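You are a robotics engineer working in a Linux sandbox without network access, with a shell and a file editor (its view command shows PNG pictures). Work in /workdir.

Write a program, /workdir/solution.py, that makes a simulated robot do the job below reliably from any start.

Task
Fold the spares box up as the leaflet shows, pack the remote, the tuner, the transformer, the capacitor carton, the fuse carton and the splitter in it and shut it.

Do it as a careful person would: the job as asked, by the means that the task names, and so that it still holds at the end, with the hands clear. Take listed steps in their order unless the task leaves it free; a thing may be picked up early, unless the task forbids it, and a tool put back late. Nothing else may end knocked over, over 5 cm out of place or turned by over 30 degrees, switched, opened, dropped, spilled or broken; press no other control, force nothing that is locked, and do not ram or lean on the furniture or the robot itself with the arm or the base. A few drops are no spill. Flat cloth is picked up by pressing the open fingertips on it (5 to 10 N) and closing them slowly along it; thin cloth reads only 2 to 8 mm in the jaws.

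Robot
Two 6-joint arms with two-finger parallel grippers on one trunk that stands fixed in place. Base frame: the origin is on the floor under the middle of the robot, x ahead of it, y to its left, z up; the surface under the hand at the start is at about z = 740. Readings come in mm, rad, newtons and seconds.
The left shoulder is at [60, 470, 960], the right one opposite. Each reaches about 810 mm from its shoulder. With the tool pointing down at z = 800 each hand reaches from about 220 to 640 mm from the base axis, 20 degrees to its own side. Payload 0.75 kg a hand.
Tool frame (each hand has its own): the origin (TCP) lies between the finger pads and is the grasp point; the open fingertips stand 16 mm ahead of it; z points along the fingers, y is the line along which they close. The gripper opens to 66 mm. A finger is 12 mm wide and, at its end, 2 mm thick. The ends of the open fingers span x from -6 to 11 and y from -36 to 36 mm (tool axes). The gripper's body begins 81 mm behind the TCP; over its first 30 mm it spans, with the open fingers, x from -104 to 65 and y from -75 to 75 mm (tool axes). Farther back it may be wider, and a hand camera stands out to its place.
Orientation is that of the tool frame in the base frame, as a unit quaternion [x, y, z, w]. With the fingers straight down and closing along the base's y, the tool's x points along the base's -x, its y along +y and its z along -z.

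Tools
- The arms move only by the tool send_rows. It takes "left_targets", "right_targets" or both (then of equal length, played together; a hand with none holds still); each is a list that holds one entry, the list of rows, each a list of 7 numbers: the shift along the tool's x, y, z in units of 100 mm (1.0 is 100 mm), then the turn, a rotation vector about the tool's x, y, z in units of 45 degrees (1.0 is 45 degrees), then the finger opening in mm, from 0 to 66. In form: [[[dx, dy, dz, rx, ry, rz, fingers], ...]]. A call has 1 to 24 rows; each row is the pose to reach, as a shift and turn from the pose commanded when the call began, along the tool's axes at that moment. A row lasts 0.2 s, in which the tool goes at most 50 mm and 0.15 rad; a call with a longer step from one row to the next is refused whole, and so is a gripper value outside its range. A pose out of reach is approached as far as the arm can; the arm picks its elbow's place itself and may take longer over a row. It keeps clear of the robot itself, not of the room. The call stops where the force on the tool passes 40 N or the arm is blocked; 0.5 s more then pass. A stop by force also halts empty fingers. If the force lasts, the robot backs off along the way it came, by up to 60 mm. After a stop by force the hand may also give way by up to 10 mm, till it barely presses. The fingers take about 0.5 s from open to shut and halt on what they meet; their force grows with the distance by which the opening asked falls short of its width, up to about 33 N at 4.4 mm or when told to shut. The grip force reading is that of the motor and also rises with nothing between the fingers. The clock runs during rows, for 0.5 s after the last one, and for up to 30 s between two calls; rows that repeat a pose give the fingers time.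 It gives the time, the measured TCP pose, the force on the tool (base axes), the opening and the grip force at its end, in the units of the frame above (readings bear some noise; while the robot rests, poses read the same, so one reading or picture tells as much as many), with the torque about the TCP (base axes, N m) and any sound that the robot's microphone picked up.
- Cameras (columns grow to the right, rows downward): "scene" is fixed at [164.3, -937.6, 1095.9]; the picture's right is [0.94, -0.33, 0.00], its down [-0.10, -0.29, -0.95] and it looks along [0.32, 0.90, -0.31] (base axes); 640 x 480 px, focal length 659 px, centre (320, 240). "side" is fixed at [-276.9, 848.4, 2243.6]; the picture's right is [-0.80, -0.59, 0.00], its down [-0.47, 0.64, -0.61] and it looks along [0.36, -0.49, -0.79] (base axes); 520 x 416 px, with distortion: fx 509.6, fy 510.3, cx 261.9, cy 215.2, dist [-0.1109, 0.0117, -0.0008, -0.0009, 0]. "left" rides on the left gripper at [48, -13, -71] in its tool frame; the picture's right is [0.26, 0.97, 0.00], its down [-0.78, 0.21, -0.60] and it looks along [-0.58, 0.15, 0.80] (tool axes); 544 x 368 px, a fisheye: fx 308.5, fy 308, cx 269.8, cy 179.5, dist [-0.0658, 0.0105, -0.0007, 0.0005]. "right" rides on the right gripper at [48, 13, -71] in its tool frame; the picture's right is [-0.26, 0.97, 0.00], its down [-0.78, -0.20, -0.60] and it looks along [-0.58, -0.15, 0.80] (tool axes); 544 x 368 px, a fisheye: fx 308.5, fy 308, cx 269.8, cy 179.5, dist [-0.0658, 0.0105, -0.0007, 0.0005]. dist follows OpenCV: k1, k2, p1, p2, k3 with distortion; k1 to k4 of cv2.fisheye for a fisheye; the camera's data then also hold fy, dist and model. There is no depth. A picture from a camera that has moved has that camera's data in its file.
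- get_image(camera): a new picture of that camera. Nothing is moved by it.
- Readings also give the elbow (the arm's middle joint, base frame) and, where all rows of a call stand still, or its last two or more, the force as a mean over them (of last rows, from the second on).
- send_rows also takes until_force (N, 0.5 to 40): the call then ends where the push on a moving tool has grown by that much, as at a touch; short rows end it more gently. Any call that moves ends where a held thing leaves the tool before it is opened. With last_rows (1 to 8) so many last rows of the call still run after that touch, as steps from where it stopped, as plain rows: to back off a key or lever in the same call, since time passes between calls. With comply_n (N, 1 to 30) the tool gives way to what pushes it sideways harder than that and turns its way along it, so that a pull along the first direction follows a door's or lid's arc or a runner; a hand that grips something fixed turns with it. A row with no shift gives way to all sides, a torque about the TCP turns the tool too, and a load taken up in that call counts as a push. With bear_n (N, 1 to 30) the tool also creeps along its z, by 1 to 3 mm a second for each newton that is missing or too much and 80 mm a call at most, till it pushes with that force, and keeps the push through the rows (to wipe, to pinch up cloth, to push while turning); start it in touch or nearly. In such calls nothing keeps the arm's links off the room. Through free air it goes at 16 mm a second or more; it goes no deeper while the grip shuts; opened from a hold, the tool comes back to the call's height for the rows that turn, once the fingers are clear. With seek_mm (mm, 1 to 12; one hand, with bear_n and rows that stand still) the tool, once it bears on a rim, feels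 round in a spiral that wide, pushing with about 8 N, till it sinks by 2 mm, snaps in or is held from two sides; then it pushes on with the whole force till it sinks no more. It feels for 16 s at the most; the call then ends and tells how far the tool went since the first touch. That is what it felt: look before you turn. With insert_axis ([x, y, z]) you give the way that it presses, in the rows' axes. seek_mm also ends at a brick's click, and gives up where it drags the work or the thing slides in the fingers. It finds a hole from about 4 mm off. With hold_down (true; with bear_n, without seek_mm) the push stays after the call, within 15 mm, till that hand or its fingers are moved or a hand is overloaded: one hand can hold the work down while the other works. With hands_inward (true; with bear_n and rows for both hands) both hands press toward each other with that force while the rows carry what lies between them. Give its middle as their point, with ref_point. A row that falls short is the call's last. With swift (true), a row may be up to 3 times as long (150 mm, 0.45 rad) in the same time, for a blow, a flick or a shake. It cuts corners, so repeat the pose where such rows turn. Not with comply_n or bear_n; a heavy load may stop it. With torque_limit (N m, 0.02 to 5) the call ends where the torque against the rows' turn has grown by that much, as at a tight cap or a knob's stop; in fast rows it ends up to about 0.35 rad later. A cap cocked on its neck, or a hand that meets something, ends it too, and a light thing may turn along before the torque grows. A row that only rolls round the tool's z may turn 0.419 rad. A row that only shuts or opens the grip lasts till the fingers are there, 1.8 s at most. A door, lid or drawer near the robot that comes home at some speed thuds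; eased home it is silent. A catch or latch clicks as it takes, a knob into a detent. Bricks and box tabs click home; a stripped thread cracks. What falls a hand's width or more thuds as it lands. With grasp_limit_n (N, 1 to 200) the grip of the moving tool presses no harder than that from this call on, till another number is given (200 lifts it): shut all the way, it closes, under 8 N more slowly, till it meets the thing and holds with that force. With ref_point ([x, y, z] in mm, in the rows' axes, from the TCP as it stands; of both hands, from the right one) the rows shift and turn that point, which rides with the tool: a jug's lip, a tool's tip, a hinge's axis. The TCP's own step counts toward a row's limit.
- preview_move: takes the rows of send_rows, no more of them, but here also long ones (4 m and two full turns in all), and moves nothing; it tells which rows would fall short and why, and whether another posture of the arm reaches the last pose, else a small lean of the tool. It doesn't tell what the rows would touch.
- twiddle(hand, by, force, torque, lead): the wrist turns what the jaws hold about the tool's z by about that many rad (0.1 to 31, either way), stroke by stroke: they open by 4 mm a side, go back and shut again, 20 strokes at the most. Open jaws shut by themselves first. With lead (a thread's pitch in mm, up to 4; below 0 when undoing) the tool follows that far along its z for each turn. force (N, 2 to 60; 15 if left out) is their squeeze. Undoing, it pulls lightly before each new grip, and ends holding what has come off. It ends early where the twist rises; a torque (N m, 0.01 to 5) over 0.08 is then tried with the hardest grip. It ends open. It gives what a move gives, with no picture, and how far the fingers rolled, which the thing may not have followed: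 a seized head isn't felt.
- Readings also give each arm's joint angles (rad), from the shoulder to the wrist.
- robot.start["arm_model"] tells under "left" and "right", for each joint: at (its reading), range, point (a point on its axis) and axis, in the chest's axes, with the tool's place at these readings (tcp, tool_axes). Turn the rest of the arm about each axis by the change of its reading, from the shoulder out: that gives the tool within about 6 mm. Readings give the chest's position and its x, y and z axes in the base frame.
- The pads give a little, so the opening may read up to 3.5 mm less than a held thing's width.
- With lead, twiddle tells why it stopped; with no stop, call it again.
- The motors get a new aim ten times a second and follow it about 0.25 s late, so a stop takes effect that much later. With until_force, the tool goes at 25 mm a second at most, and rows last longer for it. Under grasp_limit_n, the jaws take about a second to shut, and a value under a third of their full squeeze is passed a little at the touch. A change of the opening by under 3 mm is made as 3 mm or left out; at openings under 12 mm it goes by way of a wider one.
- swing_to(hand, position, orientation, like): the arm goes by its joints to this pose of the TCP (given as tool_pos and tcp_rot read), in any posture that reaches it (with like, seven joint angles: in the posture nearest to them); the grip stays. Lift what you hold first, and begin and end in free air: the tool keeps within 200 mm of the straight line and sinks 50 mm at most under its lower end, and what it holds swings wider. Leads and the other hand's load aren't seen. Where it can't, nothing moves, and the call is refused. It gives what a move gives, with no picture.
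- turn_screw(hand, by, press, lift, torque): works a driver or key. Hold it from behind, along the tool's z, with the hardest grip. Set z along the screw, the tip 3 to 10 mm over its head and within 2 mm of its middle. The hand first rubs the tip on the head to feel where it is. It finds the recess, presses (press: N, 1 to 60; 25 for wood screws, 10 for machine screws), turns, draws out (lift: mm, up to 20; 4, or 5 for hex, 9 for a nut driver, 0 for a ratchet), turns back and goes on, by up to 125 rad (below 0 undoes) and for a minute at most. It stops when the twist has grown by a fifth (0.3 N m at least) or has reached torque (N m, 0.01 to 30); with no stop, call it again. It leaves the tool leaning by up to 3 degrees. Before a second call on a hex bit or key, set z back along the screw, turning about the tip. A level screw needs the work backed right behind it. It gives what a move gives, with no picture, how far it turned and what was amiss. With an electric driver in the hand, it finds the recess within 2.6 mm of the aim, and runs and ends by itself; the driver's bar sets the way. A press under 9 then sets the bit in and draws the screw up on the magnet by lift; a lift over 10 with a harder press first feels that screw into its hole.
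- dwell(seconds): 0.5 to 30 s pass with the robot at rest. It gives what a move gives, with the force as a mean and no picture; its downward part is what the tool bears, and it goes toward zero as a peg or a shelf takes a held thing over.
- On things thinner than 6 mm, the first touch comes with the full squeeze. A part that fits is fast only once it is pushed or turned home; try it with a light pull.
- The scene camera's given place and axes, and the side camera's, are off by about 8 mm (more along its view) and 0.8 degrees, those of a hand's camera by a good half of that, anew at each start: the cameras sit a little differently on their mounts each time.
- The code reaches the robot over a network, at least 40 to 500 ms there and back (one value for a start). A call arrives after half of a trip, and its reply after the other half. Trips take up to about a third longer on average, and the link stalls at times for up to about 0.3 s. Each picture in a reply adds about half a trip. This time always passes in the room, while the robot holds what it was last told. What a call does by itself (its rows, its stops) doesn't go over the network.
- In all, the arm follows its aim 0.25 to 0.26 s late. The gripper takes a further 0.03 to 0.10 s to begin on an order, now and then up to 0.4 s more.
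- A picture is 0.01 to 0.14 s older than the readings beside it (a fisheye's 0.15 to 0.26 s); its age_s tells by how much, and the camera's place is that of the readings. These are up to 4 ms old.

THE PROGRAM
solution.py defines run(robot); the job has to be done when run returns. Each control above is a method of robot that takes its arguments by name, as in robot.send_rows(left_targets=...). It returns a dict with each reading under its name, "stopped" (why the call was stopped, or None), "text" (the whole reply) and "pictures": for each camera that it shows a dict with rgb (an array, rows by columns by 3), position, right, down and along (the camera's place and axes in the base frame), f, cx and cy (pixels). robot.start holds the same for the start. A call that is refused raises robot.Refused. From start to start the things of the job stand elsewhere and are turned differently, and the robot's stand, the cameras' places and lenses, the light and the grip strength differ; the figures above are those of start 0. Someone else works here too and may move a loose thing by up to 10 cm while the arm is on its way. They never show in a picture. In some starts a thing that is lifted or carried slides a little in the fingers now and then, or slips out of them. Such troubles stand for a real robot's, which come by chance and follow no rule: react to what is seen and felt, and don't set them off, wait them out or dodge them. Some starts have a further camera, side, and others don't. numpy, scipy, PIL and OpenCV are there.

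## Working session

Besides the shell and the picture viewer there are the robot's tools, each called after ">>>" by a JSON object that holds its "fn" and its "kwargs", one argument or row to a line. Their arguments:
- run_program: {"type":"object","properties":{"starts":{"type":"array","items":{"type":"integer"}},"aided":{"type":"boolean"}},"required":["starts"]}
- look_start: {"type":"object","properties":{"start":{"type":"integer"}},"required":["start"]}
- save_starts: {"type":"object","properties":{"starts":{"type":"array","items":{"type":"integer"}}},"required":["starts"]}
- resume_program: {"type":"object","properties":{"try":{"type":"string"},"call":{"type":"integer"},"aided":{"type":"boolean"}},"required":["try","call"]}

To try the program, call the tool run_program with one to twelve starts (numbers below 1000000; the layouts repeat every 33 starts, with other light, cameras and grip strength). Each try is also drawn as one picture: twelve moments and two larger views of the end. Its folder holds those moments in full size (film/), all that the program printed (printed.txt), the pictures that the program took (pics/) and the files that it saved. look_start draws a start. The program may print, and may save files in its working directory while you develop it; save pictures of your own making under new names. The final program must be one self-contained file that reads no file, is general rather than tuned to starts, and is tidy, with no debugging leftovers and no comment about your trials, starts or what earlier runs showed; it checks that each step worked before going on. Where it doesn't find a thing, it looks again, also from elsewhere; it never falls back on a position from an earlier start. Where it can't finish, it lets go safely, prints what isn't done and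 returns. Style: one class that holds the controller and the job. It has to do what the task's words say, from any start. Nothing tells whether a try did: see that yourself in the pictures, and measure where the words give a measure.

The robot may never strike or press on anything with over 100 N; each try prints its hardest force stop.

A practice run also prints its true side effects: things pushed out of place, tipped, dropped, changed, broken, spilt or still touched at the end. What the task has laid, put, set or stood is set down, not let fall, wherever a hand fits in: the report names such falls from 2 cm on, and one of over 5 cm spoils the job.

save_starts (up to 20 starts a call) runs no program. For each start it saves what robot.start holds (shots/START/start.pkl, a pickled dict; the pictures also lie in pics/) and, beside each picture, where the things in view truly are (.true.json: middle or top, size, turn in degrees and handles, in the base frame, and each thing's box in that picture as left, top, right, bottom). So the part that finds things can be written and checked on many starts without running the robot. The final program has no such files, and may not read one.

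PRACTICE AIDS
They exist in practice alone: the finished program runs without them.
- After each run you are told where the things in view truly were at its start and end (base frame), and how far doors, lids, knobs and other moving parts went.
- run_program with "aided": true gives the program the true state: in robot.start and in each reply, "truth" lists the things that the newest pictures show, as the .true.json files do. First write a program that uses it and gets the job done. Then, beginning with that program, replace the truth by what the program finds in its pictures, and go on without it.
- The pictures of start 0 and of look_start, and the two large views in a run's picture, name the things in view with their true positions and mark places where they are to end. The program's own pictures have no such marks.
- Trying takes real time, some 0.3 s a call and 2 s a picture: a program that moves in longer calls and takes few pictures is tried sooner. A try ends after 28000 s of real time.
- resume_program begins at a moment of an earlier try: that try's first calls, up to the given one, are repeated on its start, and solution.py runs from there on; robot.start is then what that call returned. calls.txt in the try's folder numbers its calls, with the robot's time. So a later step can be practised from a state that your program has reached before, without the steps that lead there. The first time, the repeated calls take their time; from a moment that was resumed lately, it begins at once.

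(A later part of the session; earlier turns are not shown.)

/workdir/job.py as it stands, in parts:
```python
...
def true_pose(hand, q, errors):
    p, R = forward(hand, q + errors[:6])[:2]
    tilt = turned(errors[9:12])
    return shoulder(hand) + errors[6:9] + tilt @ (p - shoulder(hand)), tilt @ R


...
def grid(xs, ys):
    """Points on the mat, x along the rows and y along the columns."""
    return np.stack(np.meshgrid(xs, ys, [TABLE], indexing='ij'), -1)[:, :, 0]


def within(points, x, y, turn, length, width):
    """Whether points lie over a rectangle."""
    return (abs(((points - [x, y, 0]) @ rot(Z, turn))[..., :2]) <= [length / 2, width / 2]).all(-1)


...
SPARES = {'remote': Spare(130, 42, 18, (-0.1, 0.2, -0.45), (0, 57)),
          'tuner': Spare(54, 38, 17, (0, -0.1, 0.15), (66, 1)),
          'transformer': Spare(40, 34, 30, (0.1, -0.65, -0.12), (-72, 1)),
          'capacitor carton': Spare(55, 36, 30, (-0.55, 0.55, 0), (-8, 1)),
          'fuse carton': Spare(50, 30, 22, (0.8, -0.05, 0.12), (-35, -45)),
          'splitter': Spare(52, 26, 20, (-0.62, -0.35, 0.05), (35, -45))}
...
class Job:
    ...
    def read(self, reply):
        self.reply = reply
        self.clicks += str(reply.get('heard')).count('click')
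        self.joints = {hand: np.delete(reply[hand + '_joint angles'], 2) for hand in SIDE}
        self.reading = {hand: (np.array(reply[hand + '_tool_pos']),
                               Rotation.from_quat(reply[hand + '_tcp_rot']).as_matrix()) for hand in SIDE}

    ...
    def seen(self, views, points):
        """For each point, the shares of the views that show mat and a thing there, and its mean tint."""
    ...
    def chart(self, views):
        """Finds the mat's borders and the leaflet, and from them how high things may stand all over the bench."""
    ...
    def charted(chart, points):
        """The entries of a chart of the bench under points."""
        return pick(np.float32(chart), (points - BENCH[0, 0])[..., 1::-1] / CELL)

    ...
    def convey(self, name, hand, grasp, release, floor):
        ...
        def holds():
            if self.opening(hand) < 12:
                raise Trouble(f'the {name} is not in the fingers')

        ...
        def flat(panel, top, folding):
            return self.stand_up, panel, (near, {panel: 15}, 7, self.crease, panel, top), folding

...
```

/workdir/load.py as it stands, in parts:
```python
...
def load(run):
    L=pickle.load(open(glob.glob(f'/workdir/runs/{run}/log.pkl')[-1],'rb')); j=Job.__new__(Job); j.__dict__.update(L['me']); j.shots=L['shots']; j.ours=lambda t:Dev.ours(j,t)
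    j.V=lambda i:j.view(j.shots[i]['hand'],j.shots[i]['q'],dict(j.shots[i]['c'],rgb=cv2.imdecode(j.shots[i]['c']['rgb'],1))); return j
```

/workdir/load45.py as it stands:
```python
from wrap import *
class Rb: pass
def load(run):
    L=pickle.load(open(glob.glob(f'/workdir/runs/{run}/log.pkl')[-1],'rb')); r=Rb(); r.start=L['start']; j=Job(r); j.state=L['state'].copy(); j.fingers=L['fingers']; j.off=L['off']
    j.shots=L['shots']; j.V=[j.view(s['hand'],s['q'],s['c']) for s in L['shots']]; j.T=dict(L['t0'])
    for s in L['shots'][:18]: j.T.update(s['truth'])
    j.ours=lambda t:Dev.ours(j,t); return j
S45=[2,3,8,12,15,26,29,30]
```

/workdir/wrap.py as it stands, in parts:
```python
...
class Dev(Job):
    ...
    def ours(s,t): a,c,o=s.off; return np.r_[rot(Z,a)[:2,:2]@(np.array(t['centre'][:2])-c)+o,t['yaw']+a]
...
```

```bash
cd /workdir && for n in 23 24 25 27 29 30 32; do echo "== $n"; ./lg 060_start$n | awk '/KEPT fold the flap/,0' | awk '/DROPPED/{p=1} p&&/DROPPED|SEEN|TROUBLE|!!|covered|FAILED|\. [a-z ]* [0-9.]* (left|right)/{print} /KEPT/{p=0}' | cut -c1-100 | grep -v injected | sed -E 's/^[0-9]+ //; s/ carton//; s/is not in the fingers/miss/; s/TROUBLE the //; s/SEEN [a-z]* //; s/\. [a-z]* ([0-9.]*) (l|r)[a-z]*/c\1\2/' | head -${H:-26} | tr '\n' ';'; echo; done
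```

```text
== 23
DROPPED transformer from (-76,32,221) to (-88,43,28,13);c15.5l;(281,6,24) err (0,-3,11) True;c4.7l;. covered 0.7;DROPPED fuse from (-28,-69,99) to (-39,-39,14,-1);c29.6r;(328,-70,0) err (1,1,1) False;c11.0r;(328,-70,0) err (1,1,1) True;c11.0r;fuse miss;c13.0r;(327,-76,0) err (1,2,3) True;c13.9r;. covered 1.0;
== 24
DROPPED capacitor from (-8,2,82) to (-9,-1,18,-2);c3.2r;(425,-32,-3) err (61,3,-2) False;c24.8r;(375,-34,0) err (11,1,1) False;c5.8r;(363,-34,0) err (-1,1,1) True;c5.9r;. covered 1.0;DROPPED splitter from (48,-150,100) to (47,-151,10,-5);c1.7r;(418,-182,0) err (0,3,4) True;c1.5r;. covered 1.0;
== 25
DROPPED splitter from (22,-125,99) to (17,-139,10,9);c7.0r;(412,-169,12) err (3,2,3) True;c1.3r;. covered 1.0;
== 27
DROPPED fuse from (40,-99,102) to (42,-157,15,-173);c29.6r;(406,-189,6) err (-4,-2,-2) False;c1.4r;(416,-185,3) err (6,2,-5) True;c1.5r;. covered 0.9;DROPPED splitter from (15,-92,102) to (-13,-145,10,134);c33.1r;(352,-172,-42) err (-3,1,3) False;c2.3r;splitter is nowhere to be seen;. covered 0.0;c2.3r;splitter is nowhere to be seen;. covered 0.0;c2.3r;(352,-172,-42) err (-3,1,3) False;c2.3r;splitter is nowhere to be seen;. covered 0.0;splitter is not in the box;FAILED pack the splitter the splitter is not in the box;
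== 29
DROPPED transformer from (4,65,221) to (6,55,37,-172);c30.2l;(405,24,0) err (31,2,-7) False;c31.6l;(341,22,-90) err (-33,0,83) False;c46.2l;(381,28,-90) err (7,6,83) False;c43.3l;(341,22,87) err (-33,0,80) False;c44.5l;(339,24,0) err (-35,2,-7) True;c30.1r;. covered 0.8;DROPPED splitter from (52,-108,100) to (55,-111,10,-179);c36.3r;(410,-144,-6) err (-3,3,-6) True;c37.6r;. covered 0.4;
== 30
DROPPED remote from (60,126,218) to (55,124,12,-86);c17.7l;(429,91,6) err (3,1,-88) True;c19.8l;. covered 0.9;DROPPED splitter from (72,-156,100) to (69,-158,10,9);c0.9r;(380,-241,6) err (2,2,-3) True;c1.3r;. covered 1.0;
== 32
DROPPED remote from (50,142,219) to (49,116,12,93);c17.2l;(448,81,3) err (0,-2,90) False;c11.7l;(448,83,3) err (0,0,90) True;c11.7l;. covered 1.0;DROPPED fuse from (-34,-44,84) to (-34,-45,14,-1);c14.9r;(371,-78,0) err (2,-1,1) True;c13.7r;. covered 1.0;
```

```bash
cd /workdir && ./lg 060_start30 | awk '/DROPPED remote/,/KEPT pack the remote/' | cut -c1-150; ./lg 060_start30 | grep -E "LOOK (pack|shut)|!!|FAILED" | tail -14 | cut -c1-170;  ./lg 060_start29 | awk '/KEPT pack the tuner/,0' | grep -E "LOOK|!!|FAILED|covered|DROP" | cut -c1-150 | head -20
```

```text
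554 DROPPED remote from (60,126,218) to (55,124,12,-86)
554 TROUBLE injected
556 m l (60,126,217) e(1,-1,-1) g12
557 m l (60,126,256) e(1,-1,-1) g12
557 . remote 17.7 left
558 m l (60,126,257) e(1,0,-1) g12
559 m l (36,129,167) e(1,2,0) g65
560 m l (35,129,151) e(0,3,1) g65
562 SEEN remote (429,91,6) err (3,1,-88) True
562 . remote 19.8 left
563 m l (58,126,65) e(0,2,1) g65
564 m l (59,125,42) e(1,1,0) g65
565 m l (55,129,26) e(-3,5,-3) g65
566 m l (57,127,15) e(-1,3,-1) g65
567 m l (58,126,5) e(0,1,1) g65
568 m l (58,124,4) e(0,0,0) g43
569 m l (57,126,36) e(-1,1,-3) g43
570 m l (59,125,162) e(1,0,-2) g43
571 m l (-2,56,162) e(-2,-1,-2) g43
572 m l (-3,57,62) e(-3,0,-2) g43
573 m l (-3,56,42) e(-3,-1,-2) g43
574 m l (-1,56,31) e(-1,-1,1) g43
575 m l (-2,56,18) e(-2,-1,0) g43
576 m l (-2,57,6) e(-2,0,0) g43
577 m l (-2,57,6) e(-2,0,0) g53
578 m l (-1,56,71) e(-1,-1,1) g53
579 m l (-1,56,204) e(-1,-1,2) g53
580 m l (-12,375,219) e(-1,1,-1) g65
581 m l (-24,233,290) e(1,3,0) g65 r (-23,-191,287) e(2,-1,-3) g66
584 LOOK pack the remote 0.52 (307,-86,0) err [-2. -0.2 0.2] Wt=77/83 nfe=90/84 ffe=90/84
584 . covered 0.9
585 KEPT pack the remote t=919
584 LOOK pack the remote 0.52 (307,-86,0) err [-2. -0.2 0.2] Wt=77/83 nfe=90/84 ffe=90/84
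615 LOOK pack the tuner 0.47 (309,-86,0) err [0.4 0.4 -0.2] Wt=77/83 nfe=90/84
649 LOOK pack the transformer 0.48 (310,-86,0) err [1. 0.1 -0.1] fW=90/86 Wt=77/83 nfe=90/84
682 LOOK pack the capacitor carton 0.48 (310,-85,0) err [1.5 1.2 -0.3] Wt=77/83 lid=-1/-6 nfe=90/84
713 LOOK pack the fuse carton 0.51 (310,-86,0) err [0.7 0.7 -0.1] Wt=77/83 lid=-1/-8 nfe=90/84
763 LOOK pack the splitter 0.56 (309,-86,0) err [-0. 0.1 -0.1] Wt=77/84 lid=-1/-10 nfe=90/84 nw=92/99
775 LOOK shut the lid 0.76 (365,-33,2) err [-1.1 -0.4 0.6] Wt=77/84 lid=-1/-14 nfe=90/85 nw=92/99
776 !! stopped in row 18 (left hand): the force on the tool passed its limit at 44 N (the readings are from after the stop); the commanded pose is now the measured one st
783 LOOK shut the lid 0.74 (365,-32,2) err [-0.7 -0. 0.6] Wt=77/84 *bW=?/15 *lid=-1/-13 *flap=57/55 nfe=90/85 nw=92/98
784 !! stopped in row 19 (left hand): the force on the tool passed its limit at 40 N (the readings are from after the stop); the commanded pose is now the measured one st
791 LOOK shut the lid 0.74 (365,-33,2) err [-1. -0.5 0.5] Wt=77/84 *bW=?/14 *lid=-1/-12 *flap=57/55 nfe=90/85 nw=92/97
792 !! stopped in row 19 (left hand): the force on the tool passed its limit at 56 N (the readings are from after the stop); the commanded pose is now the measured one st
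799 LOOK shut the lid 0.77 (365,-33,1) err [-0.8 -0.8 0.5] Wt=77/84 *bW=?/11 *lid=-1/-9 *flap=57/54 nfe=90/85 nw=92/96
799 FAILED shut the lid the lid does not stay as folded
621 !! heard: thud
623 DROPPED transformer from (4,65,221) to (6,55,37,-172)
673 LOOK pack the transformer 0.77 (368,-32,0) err [-1.9 0.4 -0.1] nfe=90/84 fw=91/86
673 . covered 0.8
704 LOOK pack the capacitor carton 0.79 (360,-33,-1) err [-1.9 0.3 0.1] Wt=81/85 nfe=90/84 fw=91/86
704 . covered 0.9
735 LOOK pack the fuse carton 0.78 (359,-35,-1) err [-1. 0. -0.1] Wt=81/85 nfe=90/84 fw=91/86
735 . covered 1.0
756 DROPPED splitter from (52,-108,100) to (55,-111,10,-179)
785 LOOK pack the splitter 0.69 (344,20,-1) err [-0.8 0.1 0.5] fw=91/86
785 . covered 0.4
798 LOOK shut the lid 0.70 (368,-29,0) err [-0.9 0.9 0.1] nfe=90/84
829 LOOK shut the lid 0.64 (366,-35,-1) err [-2. 1.1 0.2] *bW=86/49 *lid=47/46 *flap=72/70 nfe=90/84 ffe=90/83
841 LOOK shut the lid 0.64 (378,-88,-3) err [-0.7 9. 0.1] *bW=52/59 *lid=50/45 *flap=72/76 nfe=90/84 ffe=90/83
852 LOOK shut the lid 0.69 (372,-35,-1) err [-0. 0.2 0.2] nfe=90/84
864 LOOK shut the lid 0.66 (383,-92,-2) err [-0.7 8.6 -0.2] *bW=52/58 *lid=50/45 *flap=72/75 nfe=90/84 ffe=90/83
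864 FAILED shut the lid the lid does not stay as folded
```

```bash
cd /workdir && cat load.py; cat t_spot2.py | head -40; for r in runs/05[27]_* runs/060_*; do grep -H "SEEN.*False" $r/log.txt | head -1 | cut -c6-90; done; grep -h "share" runs/05[027]_*/log.txt runs/060_*/log.txt | grep -oE "[a-z]{3}\([-0-9,]*\) e[0-9]+" | awk '{e=substr($2,2)+0; if(e>14)print}' | tr '\n' ' '
```

```text
from wrap import *
def load(run):
    L=pickle.load(open(glob.glob(f'/workdir/runs/{run}/log.pkl')[-1],'rb')); j=Job.__new__(Job); j.__dict__.update(L['me']); j.shots=L['shots']; j.ours=lambda t:Dev.ours(j,t)
    j.V=lambda i:j.view(j.shots[i]['hand'],j.shots[i]['q'],dict(j.shots[i]['c'],rgb=cv2.imdecode(j.shots[i]['c']['rgb'],1))); return j
from load45 import *
for s in S45:
    j=load(f'045_start{s}'); V=j.V[:18]; j.chart(V); o='';o2=''
    for v,sh in zip(j.V[18:],j.shots[18:]):
        k=sh['tag']; t=j.T[k]; g=j.ours(t); g[2]+=90*(t['size'][0]<t['size'][1])
        def e(p,G):
            d=p-g; L=np.where(np.linalg.norm(G[...,:2]-g[:2],axis=2)>(80 if k=='remote' else 50),j.like,-9)
            return '%s %d %.2f/%.2f%s %.2f|'%(k[:2],np.hypot(*d[:2]),j.best[0],L.max(),G.reshape(-1,3)[L.argmax(),:2].astype(int) if L.max()>j.best[0]-.25 else '',j.best[1])
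        p=j.spot(k,V,BENCH); o+=e(p,BENCH); G=grid(*(np.arange(-130,131,2)+c for c in p[:2]))
        p=j.spot(k,[v],G); o2+=e(p,G)
    print(s,o,'\n  ',o2)
052_start2/log.txt:682 SEEN splitter (388,-161,-12) err (2,4,-19) False
052_start26/log.txt:93 SEEN transformer (509,237,3) err (-1,2,0) False
052_start27/log.txt:92 SEEN splitter (340,-374,57) err (-2,3,-3) False
057_start11/log.txt:93 SEEN transformer (543,275,39) err (3,0,-4) False
057_start6/log.txt:585 SEEN capacitor carton (408,-296,6) err (8,-3,6) False
060_start22/log.txt:68 SEEN remote (284,-330,-18) err (-83,-820,-54) False
060_start23/log.txt:695 SEEN fuse carton (328,-70,0) err (1,1,1) False
060_start24/log.txt:81 SEEN remote (478,223,-45) err (11,-8,-75) False
060_start25/log.txt:671 SEEN fuse carton (487,-562,-21) err (2,5,1) False
060_start26/log.txt:513 SEEN remote (414,284,21) err (-1,0,-88) False
060_start27/log.txt:117 SEEN fuse carton (648,-112,-63) err (-15,-8,-87) False
060_start29/log.txt:630 SEEN transformer (405,24,0) err (31,2,-7) False
060_start32/log.txt:535 SEEN remote (448,81,3) err (0,-2,90) False
cap(544,-496,-60) e15 fus(648,-112,-63) e16 fus(648,-112,-63) e16 fus(304,-368,48) e15 fus(328,-356,63) e16 rem(236,-312,-18) e812 fus(648,-112,-63) e16 
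```

```bash
cd /workdir && cat > t_id.py <<'EOF'
# cache likeness and shape maps of all logged surveys and close-ups
from load import *
from multiprocessing import Pool
import sys
cv2.setNumThreads(1)
def maps(j,name,views,points):
    spare, step = SPARES[name], points[1, 0, 0] - points[0, 0, 0]
    _, low, _ = j.seen(views, points + 3 * Z)
    _, high, tint = j.seen(views, points + (spare.height - 3) * Z)
    free = j.charted(j.free, points)
    solid = cv2.morphologyEx(np.float32(np.minimum(low, high)) ** 2 * free, cv2.MORPH_CLOSE, np.ones((int(6 / step) * 2 + 1,) * 2))
    sums = cv2.GaussianBlur(np.float32(np.dstack([tint * solid[..., None], solid])), (0, 0), 11 / step) + 1e-3
    colour = sums[..., :3] / sums[..., 3:] - GREY
    colour[..., :2] /= np.linalg.norm(colour[..., :2], axis=2, keepdims=True) + 0.1
    likeness = np.minimum(2.5 * sums[..., 3], 1) - np.linalg.norm(colour - spare.colour, axis=2)
    s0=solid.copy(); solid += 0.4 * (1 - free)
    offsets, S = grid(*[np.arange(-72, 73, step)] * 2), []
    for turn in range(-90, 90, 3):
        inside = within(offsets, 0, 0, turn, spare.length, spare.width)
        around = within(offsets, 0, 0, turn, spare.length + 12, spare.width + 12) & ~inside
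        S.append(cv2.filter2D(solid, -1, inside / inside.sum() - around / around.sum()))
    S=np.array(S); return dict(like=np.float16(likeness),fit=np.float16(S.max(0)),turn=np.int8(S.argmax(0)*3-90),x=points[:,0,0],y=points[0,:,1],colour=np.float16(colour),solid=np.float16(s0))
def one(run):
    try: j=load(run)
    except Exception as e: return []
    if getattr(j,'off',None) is None or len(j.shots)<19: return []
    j.margin=8; out=[]
    st=j.shots[18]['state']
    if len(st)!=STATE_SIZE: return []
    V=[j.V(i) for i in range(18)]; j.state=st.copy(); j.chart(V)
    T={}
    for sh in j.shots[:18][::-1]: T.update(sh['truth'])
    T.update(j.t0)
    for k in SPARES:
        if k in T: out.append(dict(maps(j,k,V,BENCH),run=run,name=k,kind='survey',true=j.ours(T[k]),others={o:j.ours(T[o]) for o in SPARES if o in T and o!=k}))
    for i,sh in enumerate(j.shots):
        if i<18 or sum(s['n']==sh['n'] for s in j.shots)>1: continue
        j.state=sh['state'].copy(); p,R=true_pose(sh['hand'],sh['q'],j.state[ARM[sh['hand']]])
        if p[2]>TABLE+175: continue
        c=p[:2]-25*R[:2,0]; near=[(np.hypot(*(j.ours(sh['truth'][k])[:2]-c)),k) for k in SPARES if k in sh['truth']]
        if not near: continue
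        k=sh['tag'][9:] if sh['tag'].startswith('pack') else min(near)[1]
        if k not in sh['truth']: continue
        out.append(dict(maps(j,k,[j.V(i)],grid(*(x+np.arange(-150,151,2) for x in c))),run=run,name=k,kind='close',i=i,true=j.ours(sh['truth'][k]),z=sh['truth'][k]['centre'][2],others={o:j.ours(sh['truth'][o]) for o in SPARES if o in sh['truth'] and o!=k}))
    return out
if __name__=='__main__':
    runs=[os.path.basename(r) for r in sorted(glob.glob('runs/05[27]_*')+glob.glob('runs/06*_*')) if os.path.exists(r+'/log.pkl')]
    with Pool(os.cpu_count()) as p: D=sum(p.map(one,runs),[])
    pickle.dump(D,open('id.pkl','wb')); print(len(runs),len(D))
EOF
nproc; time python t_id.py
```

```text
2
34 462
real	1m22.789s
user	2m28.222s
sys	0m3.097s
```

```bash
cd /workdir && cat > t_id2.py <<'EOF'
import pickle,numpy as np,sys
from job import SPARES
D=pickle.load(open('id.pkl','rb'))
def ev(d,w,excl=0):
    G=np.stack(np.meshgrid(d['x'],d['y'],indexing='ij'),-1); r=np.linalg.norm(G-d['true'][:2],axis=2); L=SPARES[d['name']].length
    T=np.float32(d['like'])+w*np.float32(d['fit']); a=r<L/2; b=r>L/2+15
    if not a.any(): return None
    ia=np.where(a,T,-9).argmax(); ib=np.where(b,T,-9).argmax(); g=G.reshape(-1,2)
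    who=min([(np.hypot(*(p[:2]-g[ib])),o) for o,p in d['others'].items()],default=(99,''))
    return T.flat[ia],T.flat[ib],d['like'].flat[ia],d['fit'].flat[ia],d['like'].flat[ib],d['fit'].flat[ib],(who[1][:3] if who[0]<45 else str(g[ib]))
for w in (0,.7,1.5):
    R=[(d,ev(d,w)) for d in D]; R=[(d,e) for d,e in R if e]
    for kind in ('survey','close'):
        K=sorted([(e[0]-e[1],d,e) for d,e in R if d['kind']==kind],key=lambda x:x[0])
        print('w',w,kind,len(K),'neg',sum(k[0]<0 for k in K),'<.15',sum(k[0]<.15 for k in K), 'true total p0,2,10', np.percentile([k[2][0] for k in K],[0,2,10]).round(2),'false p50,90,98',np.percentile([k[2][1] for k in K],[50,90,98]).round(2))
        for m,d,e in K[:(5 if w!=.7 else 9)]: print('    %5.2f %s %s true %.2f/%.2f false %.2f/%.2f %s'%(m,d['run'],d['name'][:4],*e[2:]),d.get('i',''),d['true'][:2].round())
EOF
python t_id2.py
```

```text
w 0 survey 204 neg 1 <.15 10 true total p0,2,10 [0.74 0.76 0.82] false p50,90,98 [0.5  0.76 0.82]
    -0.05 060_start22 remo true 0.81/0.21 false 0.86/0.18 [ 216. -324.]  [367. 490.]
     0.11 057_start31 capa true 0.93/0.22 false 0.82/0.14 rem  [ 348. -432.]
     0.11 052_start31 capa true 0.93/0.23 false 0.82/0.13 rem  [ 348. -431.]
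     0.12 057_start7 capa true 0.95/0.24 false 0.83/0.31 rem  [ 594. -415.]
     0.13 060_start24 capa true 0.93/0.13 false 0.80/0.12 rem  [ 532. -445.]
w 0 close 258 neg 2 <.15 7 true total p0,2,10 [-1.69  0.44  0.76] false p50,90,98 [0.15 0.39 0.65]
    -0.68 060_start26 remo true -1.69/0.00 false -1.01/0.00 [583.66128459  96.58090653] 80 [444. 231.]
    -0.09 060_start27 spli true 0.23/0.17 false 0.31/0.14 tun 126 [ 355. -173.]
     0.00 060_start27 fuse true -1.16/0.00 false -1.16/0.00 [ 515.23871725 -252.77980803] 19 [ 663. -104.]
     0.06 060_start27 spli true 0.42/0.21 false 0.36/0.17 tra 102 [ 355. -173.]
     0.13 060_start23 tran true 0.81/0.10 false 0.68/-0.00 [301.16634037  38.13144045] 81 [281.   9.]
w 0.7 survey 204 neg 0 <.15 12 true total p0,2,10 [1.   1.05 1.1 ] false p50,90,98 [0.74 1.05 1.1 ]
     0.02 060_start24 capa true 0.78/0.52 false 0.77/0.50 rem  [ 532. -445.]
     0.07 060_start23 capa true 0.82/0.52 false 0.81/0.42 rem  [ 425. -316.]
     0.09 057_start11 capa true 0.84/0.49 false 0.69/0.57 rem  [ 517. -359.]
     0.10 057_start6 capa true 0.81/0.59 false 0.71/0.57 rem  [ 356. -335.]
     0.11 060_start22 remo true 0.59/0.72 false 0.86/0.18 [ 216. -324.]  [367. 490.]
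     0.11 052_start12 capa true 0.80/0.48 false 0.62/0.57 rem  [ 534. -506.]
     0.13 052_start5 tune true 0.73/0.50 false 0.51/0.63 rem  [ 389. -291.]
     0.14 057_start4 tune true 0.72/0.47 false 0.50/0.59 rem  [ 562. -402.]
     0.14 057_start10 capa true 0.79/0.60 false 0.78/0.42 rem  [ 368. -310.]
w 0.7 close 258 neg 6 <.15 7 true total p0,2,10 [-1.69  0.6   1.15] false p50,90,98 [0.25 0.67 0.88]
    -0.68 060_start26 remo true -1.69/0.00 false -1.01/0.00 [583.66128459  96.58090653] 80 [444. 231.]
    -0.30 060_start27 spli true 0.23/0.17 false 0.24/0.58 tun 126 [ 355. -173.]
    -0.12 060_start27 fuse true -1.16/0.00 false -1.16/0.17 [689.23871725 -46.77980803] 19 [ 663. -104.]
    -0.09 060_start27 spli true 0.39/0.20 false 0.24/0.55 tun 113 [ 355. -173.]
    -0.02 060_start27 spli true 0.44/0.22 false 0.23/0.56 tun 139 [ 355. -173.]
    -0.01 060_start27 spli true 0.46/0.23 false 0.24/0.55 tun 150 [ 355. -173.]
     0.00 060_start27 spli true 0.42/0.21 false 0.21/0.51 tun 102 [ 355. -173.]
     0.17 060_start23 fuse true 0.57/0.68 false 0.30/0.82 tun 88 [327. -71.]
     0.19 060_start24 remo true 0.71/0.52 false 0.71/0.24 [524.59789448 174.48691437] 19 [467. 231.]
w 1.5 survey 204 neg 1 <.15 15 true total p0,2,10 [1.29 1.44 1.55] false p50,90,98 [1.14 1.45 1.53]
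    -0.04 052_start15 tune true 0.79/0.46 false 0.49/0.69 rem  [ 356. -510.]
     0.01 057_start15 tune true 0.80/0.46 false 0.47/0.67 rem  [ 355. -510.]
     0.03 057_start7 tune true 0.78/0.46 false 0.48/0.64 rem  [ 512. -293.]
     0.03 052_start5 tune true 0.73/0.50 false 0.51/0.63 rem  [ 389. -291.]
     0.04 057_start4 tune true 0.72/0.47 false 0.50/0.59 rem  [ 562. -402.]
w 1.5 close 258 neg 7 <.15 8 true total p0,2,10 [-1.69  0.78  1.76] false p50,90,98 [0.38 1.16 1.41]
    -0.69 060_start26 remo true -1.69/0.00 false -1.01/0.00 [583.66128459  96.58090653] 80 [444. 231.]
    -0.63 060_start27 spli true 0.22/0.17 false 0.24/0.58 tun 126 [ 355. -173.]
    -0.37 060_start27 spli true 0.38/0.21 false 0.24/0.55 tun 113 [ 355. -173.]
    -0.29 060_start27 spli true 0.44/0.22 false 0.23/0.56 tun 139 [ 355. -173.]
    -0.27 060_start27 spli true 0.46/0.23 false 0.24/0.55 tun 150 [ 355. -173.]
```

```bash
cd /workdir && cat >> t_id2.py <<'EOF'
EOF
python - <<'EOF'
src=open('/workdir/t_id2.py').read().split('for w in')[0]; exec(src)
from job import within
def ev2(d,w,pen):
    G=np.stack(np.meshgrid(d['x'],d['y'],[0],indexing='ij'),-1)[:,:,0]; e=dict(d); L=np.float32(d['like'])
    for o,p in d['others'].items():
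        if pen and (d['kind']=='close' or list(SPARES).index(o)<list(SPARES).index(d['name'])): L=L-pen*within(G,p[0],p[1],p[2]+90*(o=='remote'),SPARES[o].length+16,SPARES[o].width+16)
    e['like']=L; return ev(e,w)
for name in SPARES:
  for w in (0,.4,.8,1.5):
    o=''
    for kind in ('survey','close'):
        K=sorted([round(float(e[0]-e[1]),2) for d in D if d['name']==name and d['kind']==kind for e in [ev2(d,w,.4)] if e])
        o+=' %s %s'%(kind,K[:5])
    print(name[:5],w,o)
EOF
python - <<'EOF'
from load import *
ims=[]
for run,i in (('060_start27',126),('060_start27',19),('060_start22',19)):
    j=load(run); v=j.V(i); im=v.lens['rgb']; k=np.array([[0,0,0],[0,130,0],[200,160,100],[255,0,255]],np.uint8)[v.kind]; ims.append(np.hstack([im,k]))
cv2.imwrite('v/m.png',np.vstack(ims)[...,::-1])
EOF
```

```text
remot 0  survey [-0.05, 0.21, 0.23, 0.35, 0.35] close [-0.68, 0.14, 0.19, 0.42, 0.62]
remot 0.4  survey [-0.01, 0.25, 0.26, 0.32, 0.35] close [-0.68, 0.14, 0.2, 0.44, 0.58]
remot 0.8  survey [0.16, 0.44, 0.46, 0.46, 0.46] close [-0.68, 0.22, 0.24, 0.52, 0.64]
remot 1.5  survey [0.53, 0.71, 0.71, 0.72, 0.75] close [-0.69, 0.3, 0.41, 0.57, 0.9]
tuner 0  survey [0.2, 0.2, 0.23, 0.26, 0.31] close [0.3, 0.42, 0.44, 0.48, 0.5]
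tuner 0.4  survey [0.21, 0.22, 0.23, 0.25, 0.28] close [0.44, 0.58, 0.62, 0.62, 0.69]
tuner 0.8  survey [0.2, 0.26, 0.31, 0.32, 0.34] close [0.72, 0.83, 0.89, 0.89, 0.89]
tuner 1.5  survey [0.09, 0.1, 0.13, 0.14, 0.17] close [0.9, 1.0, 1.06, 1.13, 1.14]
trans 0  survey [0.23, 0.32, 0.33, 0.35, 0.35] close [-0.05, 0.14, 0.18, 0.25, 0.3]
trans 0.4  survey [0.33, 0.33, 0.46, 0.46, 0.48] close [-0.02, 0.15, 0.34, 0.36, 0.38]
trans 0.8  survey [0.36, 0.45, 0.56, 0.58, 0.59] close [-0.07, 0.18, 0.35, 0.44, 0.45]
trans 1.5  survey [0.42, 0.43, 0.48, 0.48, 0.53] close [-0.14, 0.25, 0.26, 0.28, 0.48]
capac 0  survey [0.47, 0.5, 0.5, 0.51, 0.51] close [0.51, 0.53, 0.57, 0.58, 0.58]
capac 0.4  survey [0.42, 0.46, 0.51, 0.52, 0.52] close [0.68, 0.68, 0.69, 0.69, 0.69]
capac 0.8  survey [0.43, 0.48, 0.48, 0.5, 0.5] close [0.86, 0.9, 0.91, 0.94, 0.94]
capac 1.5  survey [0.44, 0.46, 0.47, 0.51, 0.55] close [0.79, 0.86, 0.98, 1.29, 1.34]
fuse  0  survey [0.48, 0.52, 0.56, 0.57, 0.58] close [0.0, 0.52, 0.56, 0.58, 0.61]
fuse  0.4  survey [0.56, 0.57, 0.62, 0.64, 0.69] close [-0.07, 0.61, 0.74, 0.77, 0.81]
fuse  0.8  survey [0.58, 0.64, 0.67, 0.7, 0.8] close [-0.13, 0.56, 0.75, 0.9, 0.96]
fuse  1.5  survey [0.63, 0.77, 0.77, 0.83, 0.86] close [-0.25, 0.46, 0.73, 1.02, 1.05]
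split 0  survey [0.58, 0.6, 0.62, 0.62, 0.63] close [0.26, 0.31, 0.39, 0.49, 0.52]
split 0.4  survey [0.72, 0.72, 0.74, 0.78, 0.78] close [0.22, 0.4, 0.41, 0.48, 0.48]
split 0.8  survey [0.71, 0.77, 0.77, 0.8, 0.81] close [0.06, 0.27, 0.35, 0.36, 0.37]
split 1.5  survey [0.59, 0.69, 0.7, 0.72, 0.76] close [-0.23, 0.03, 0.11, 0.13, 0.16]
```

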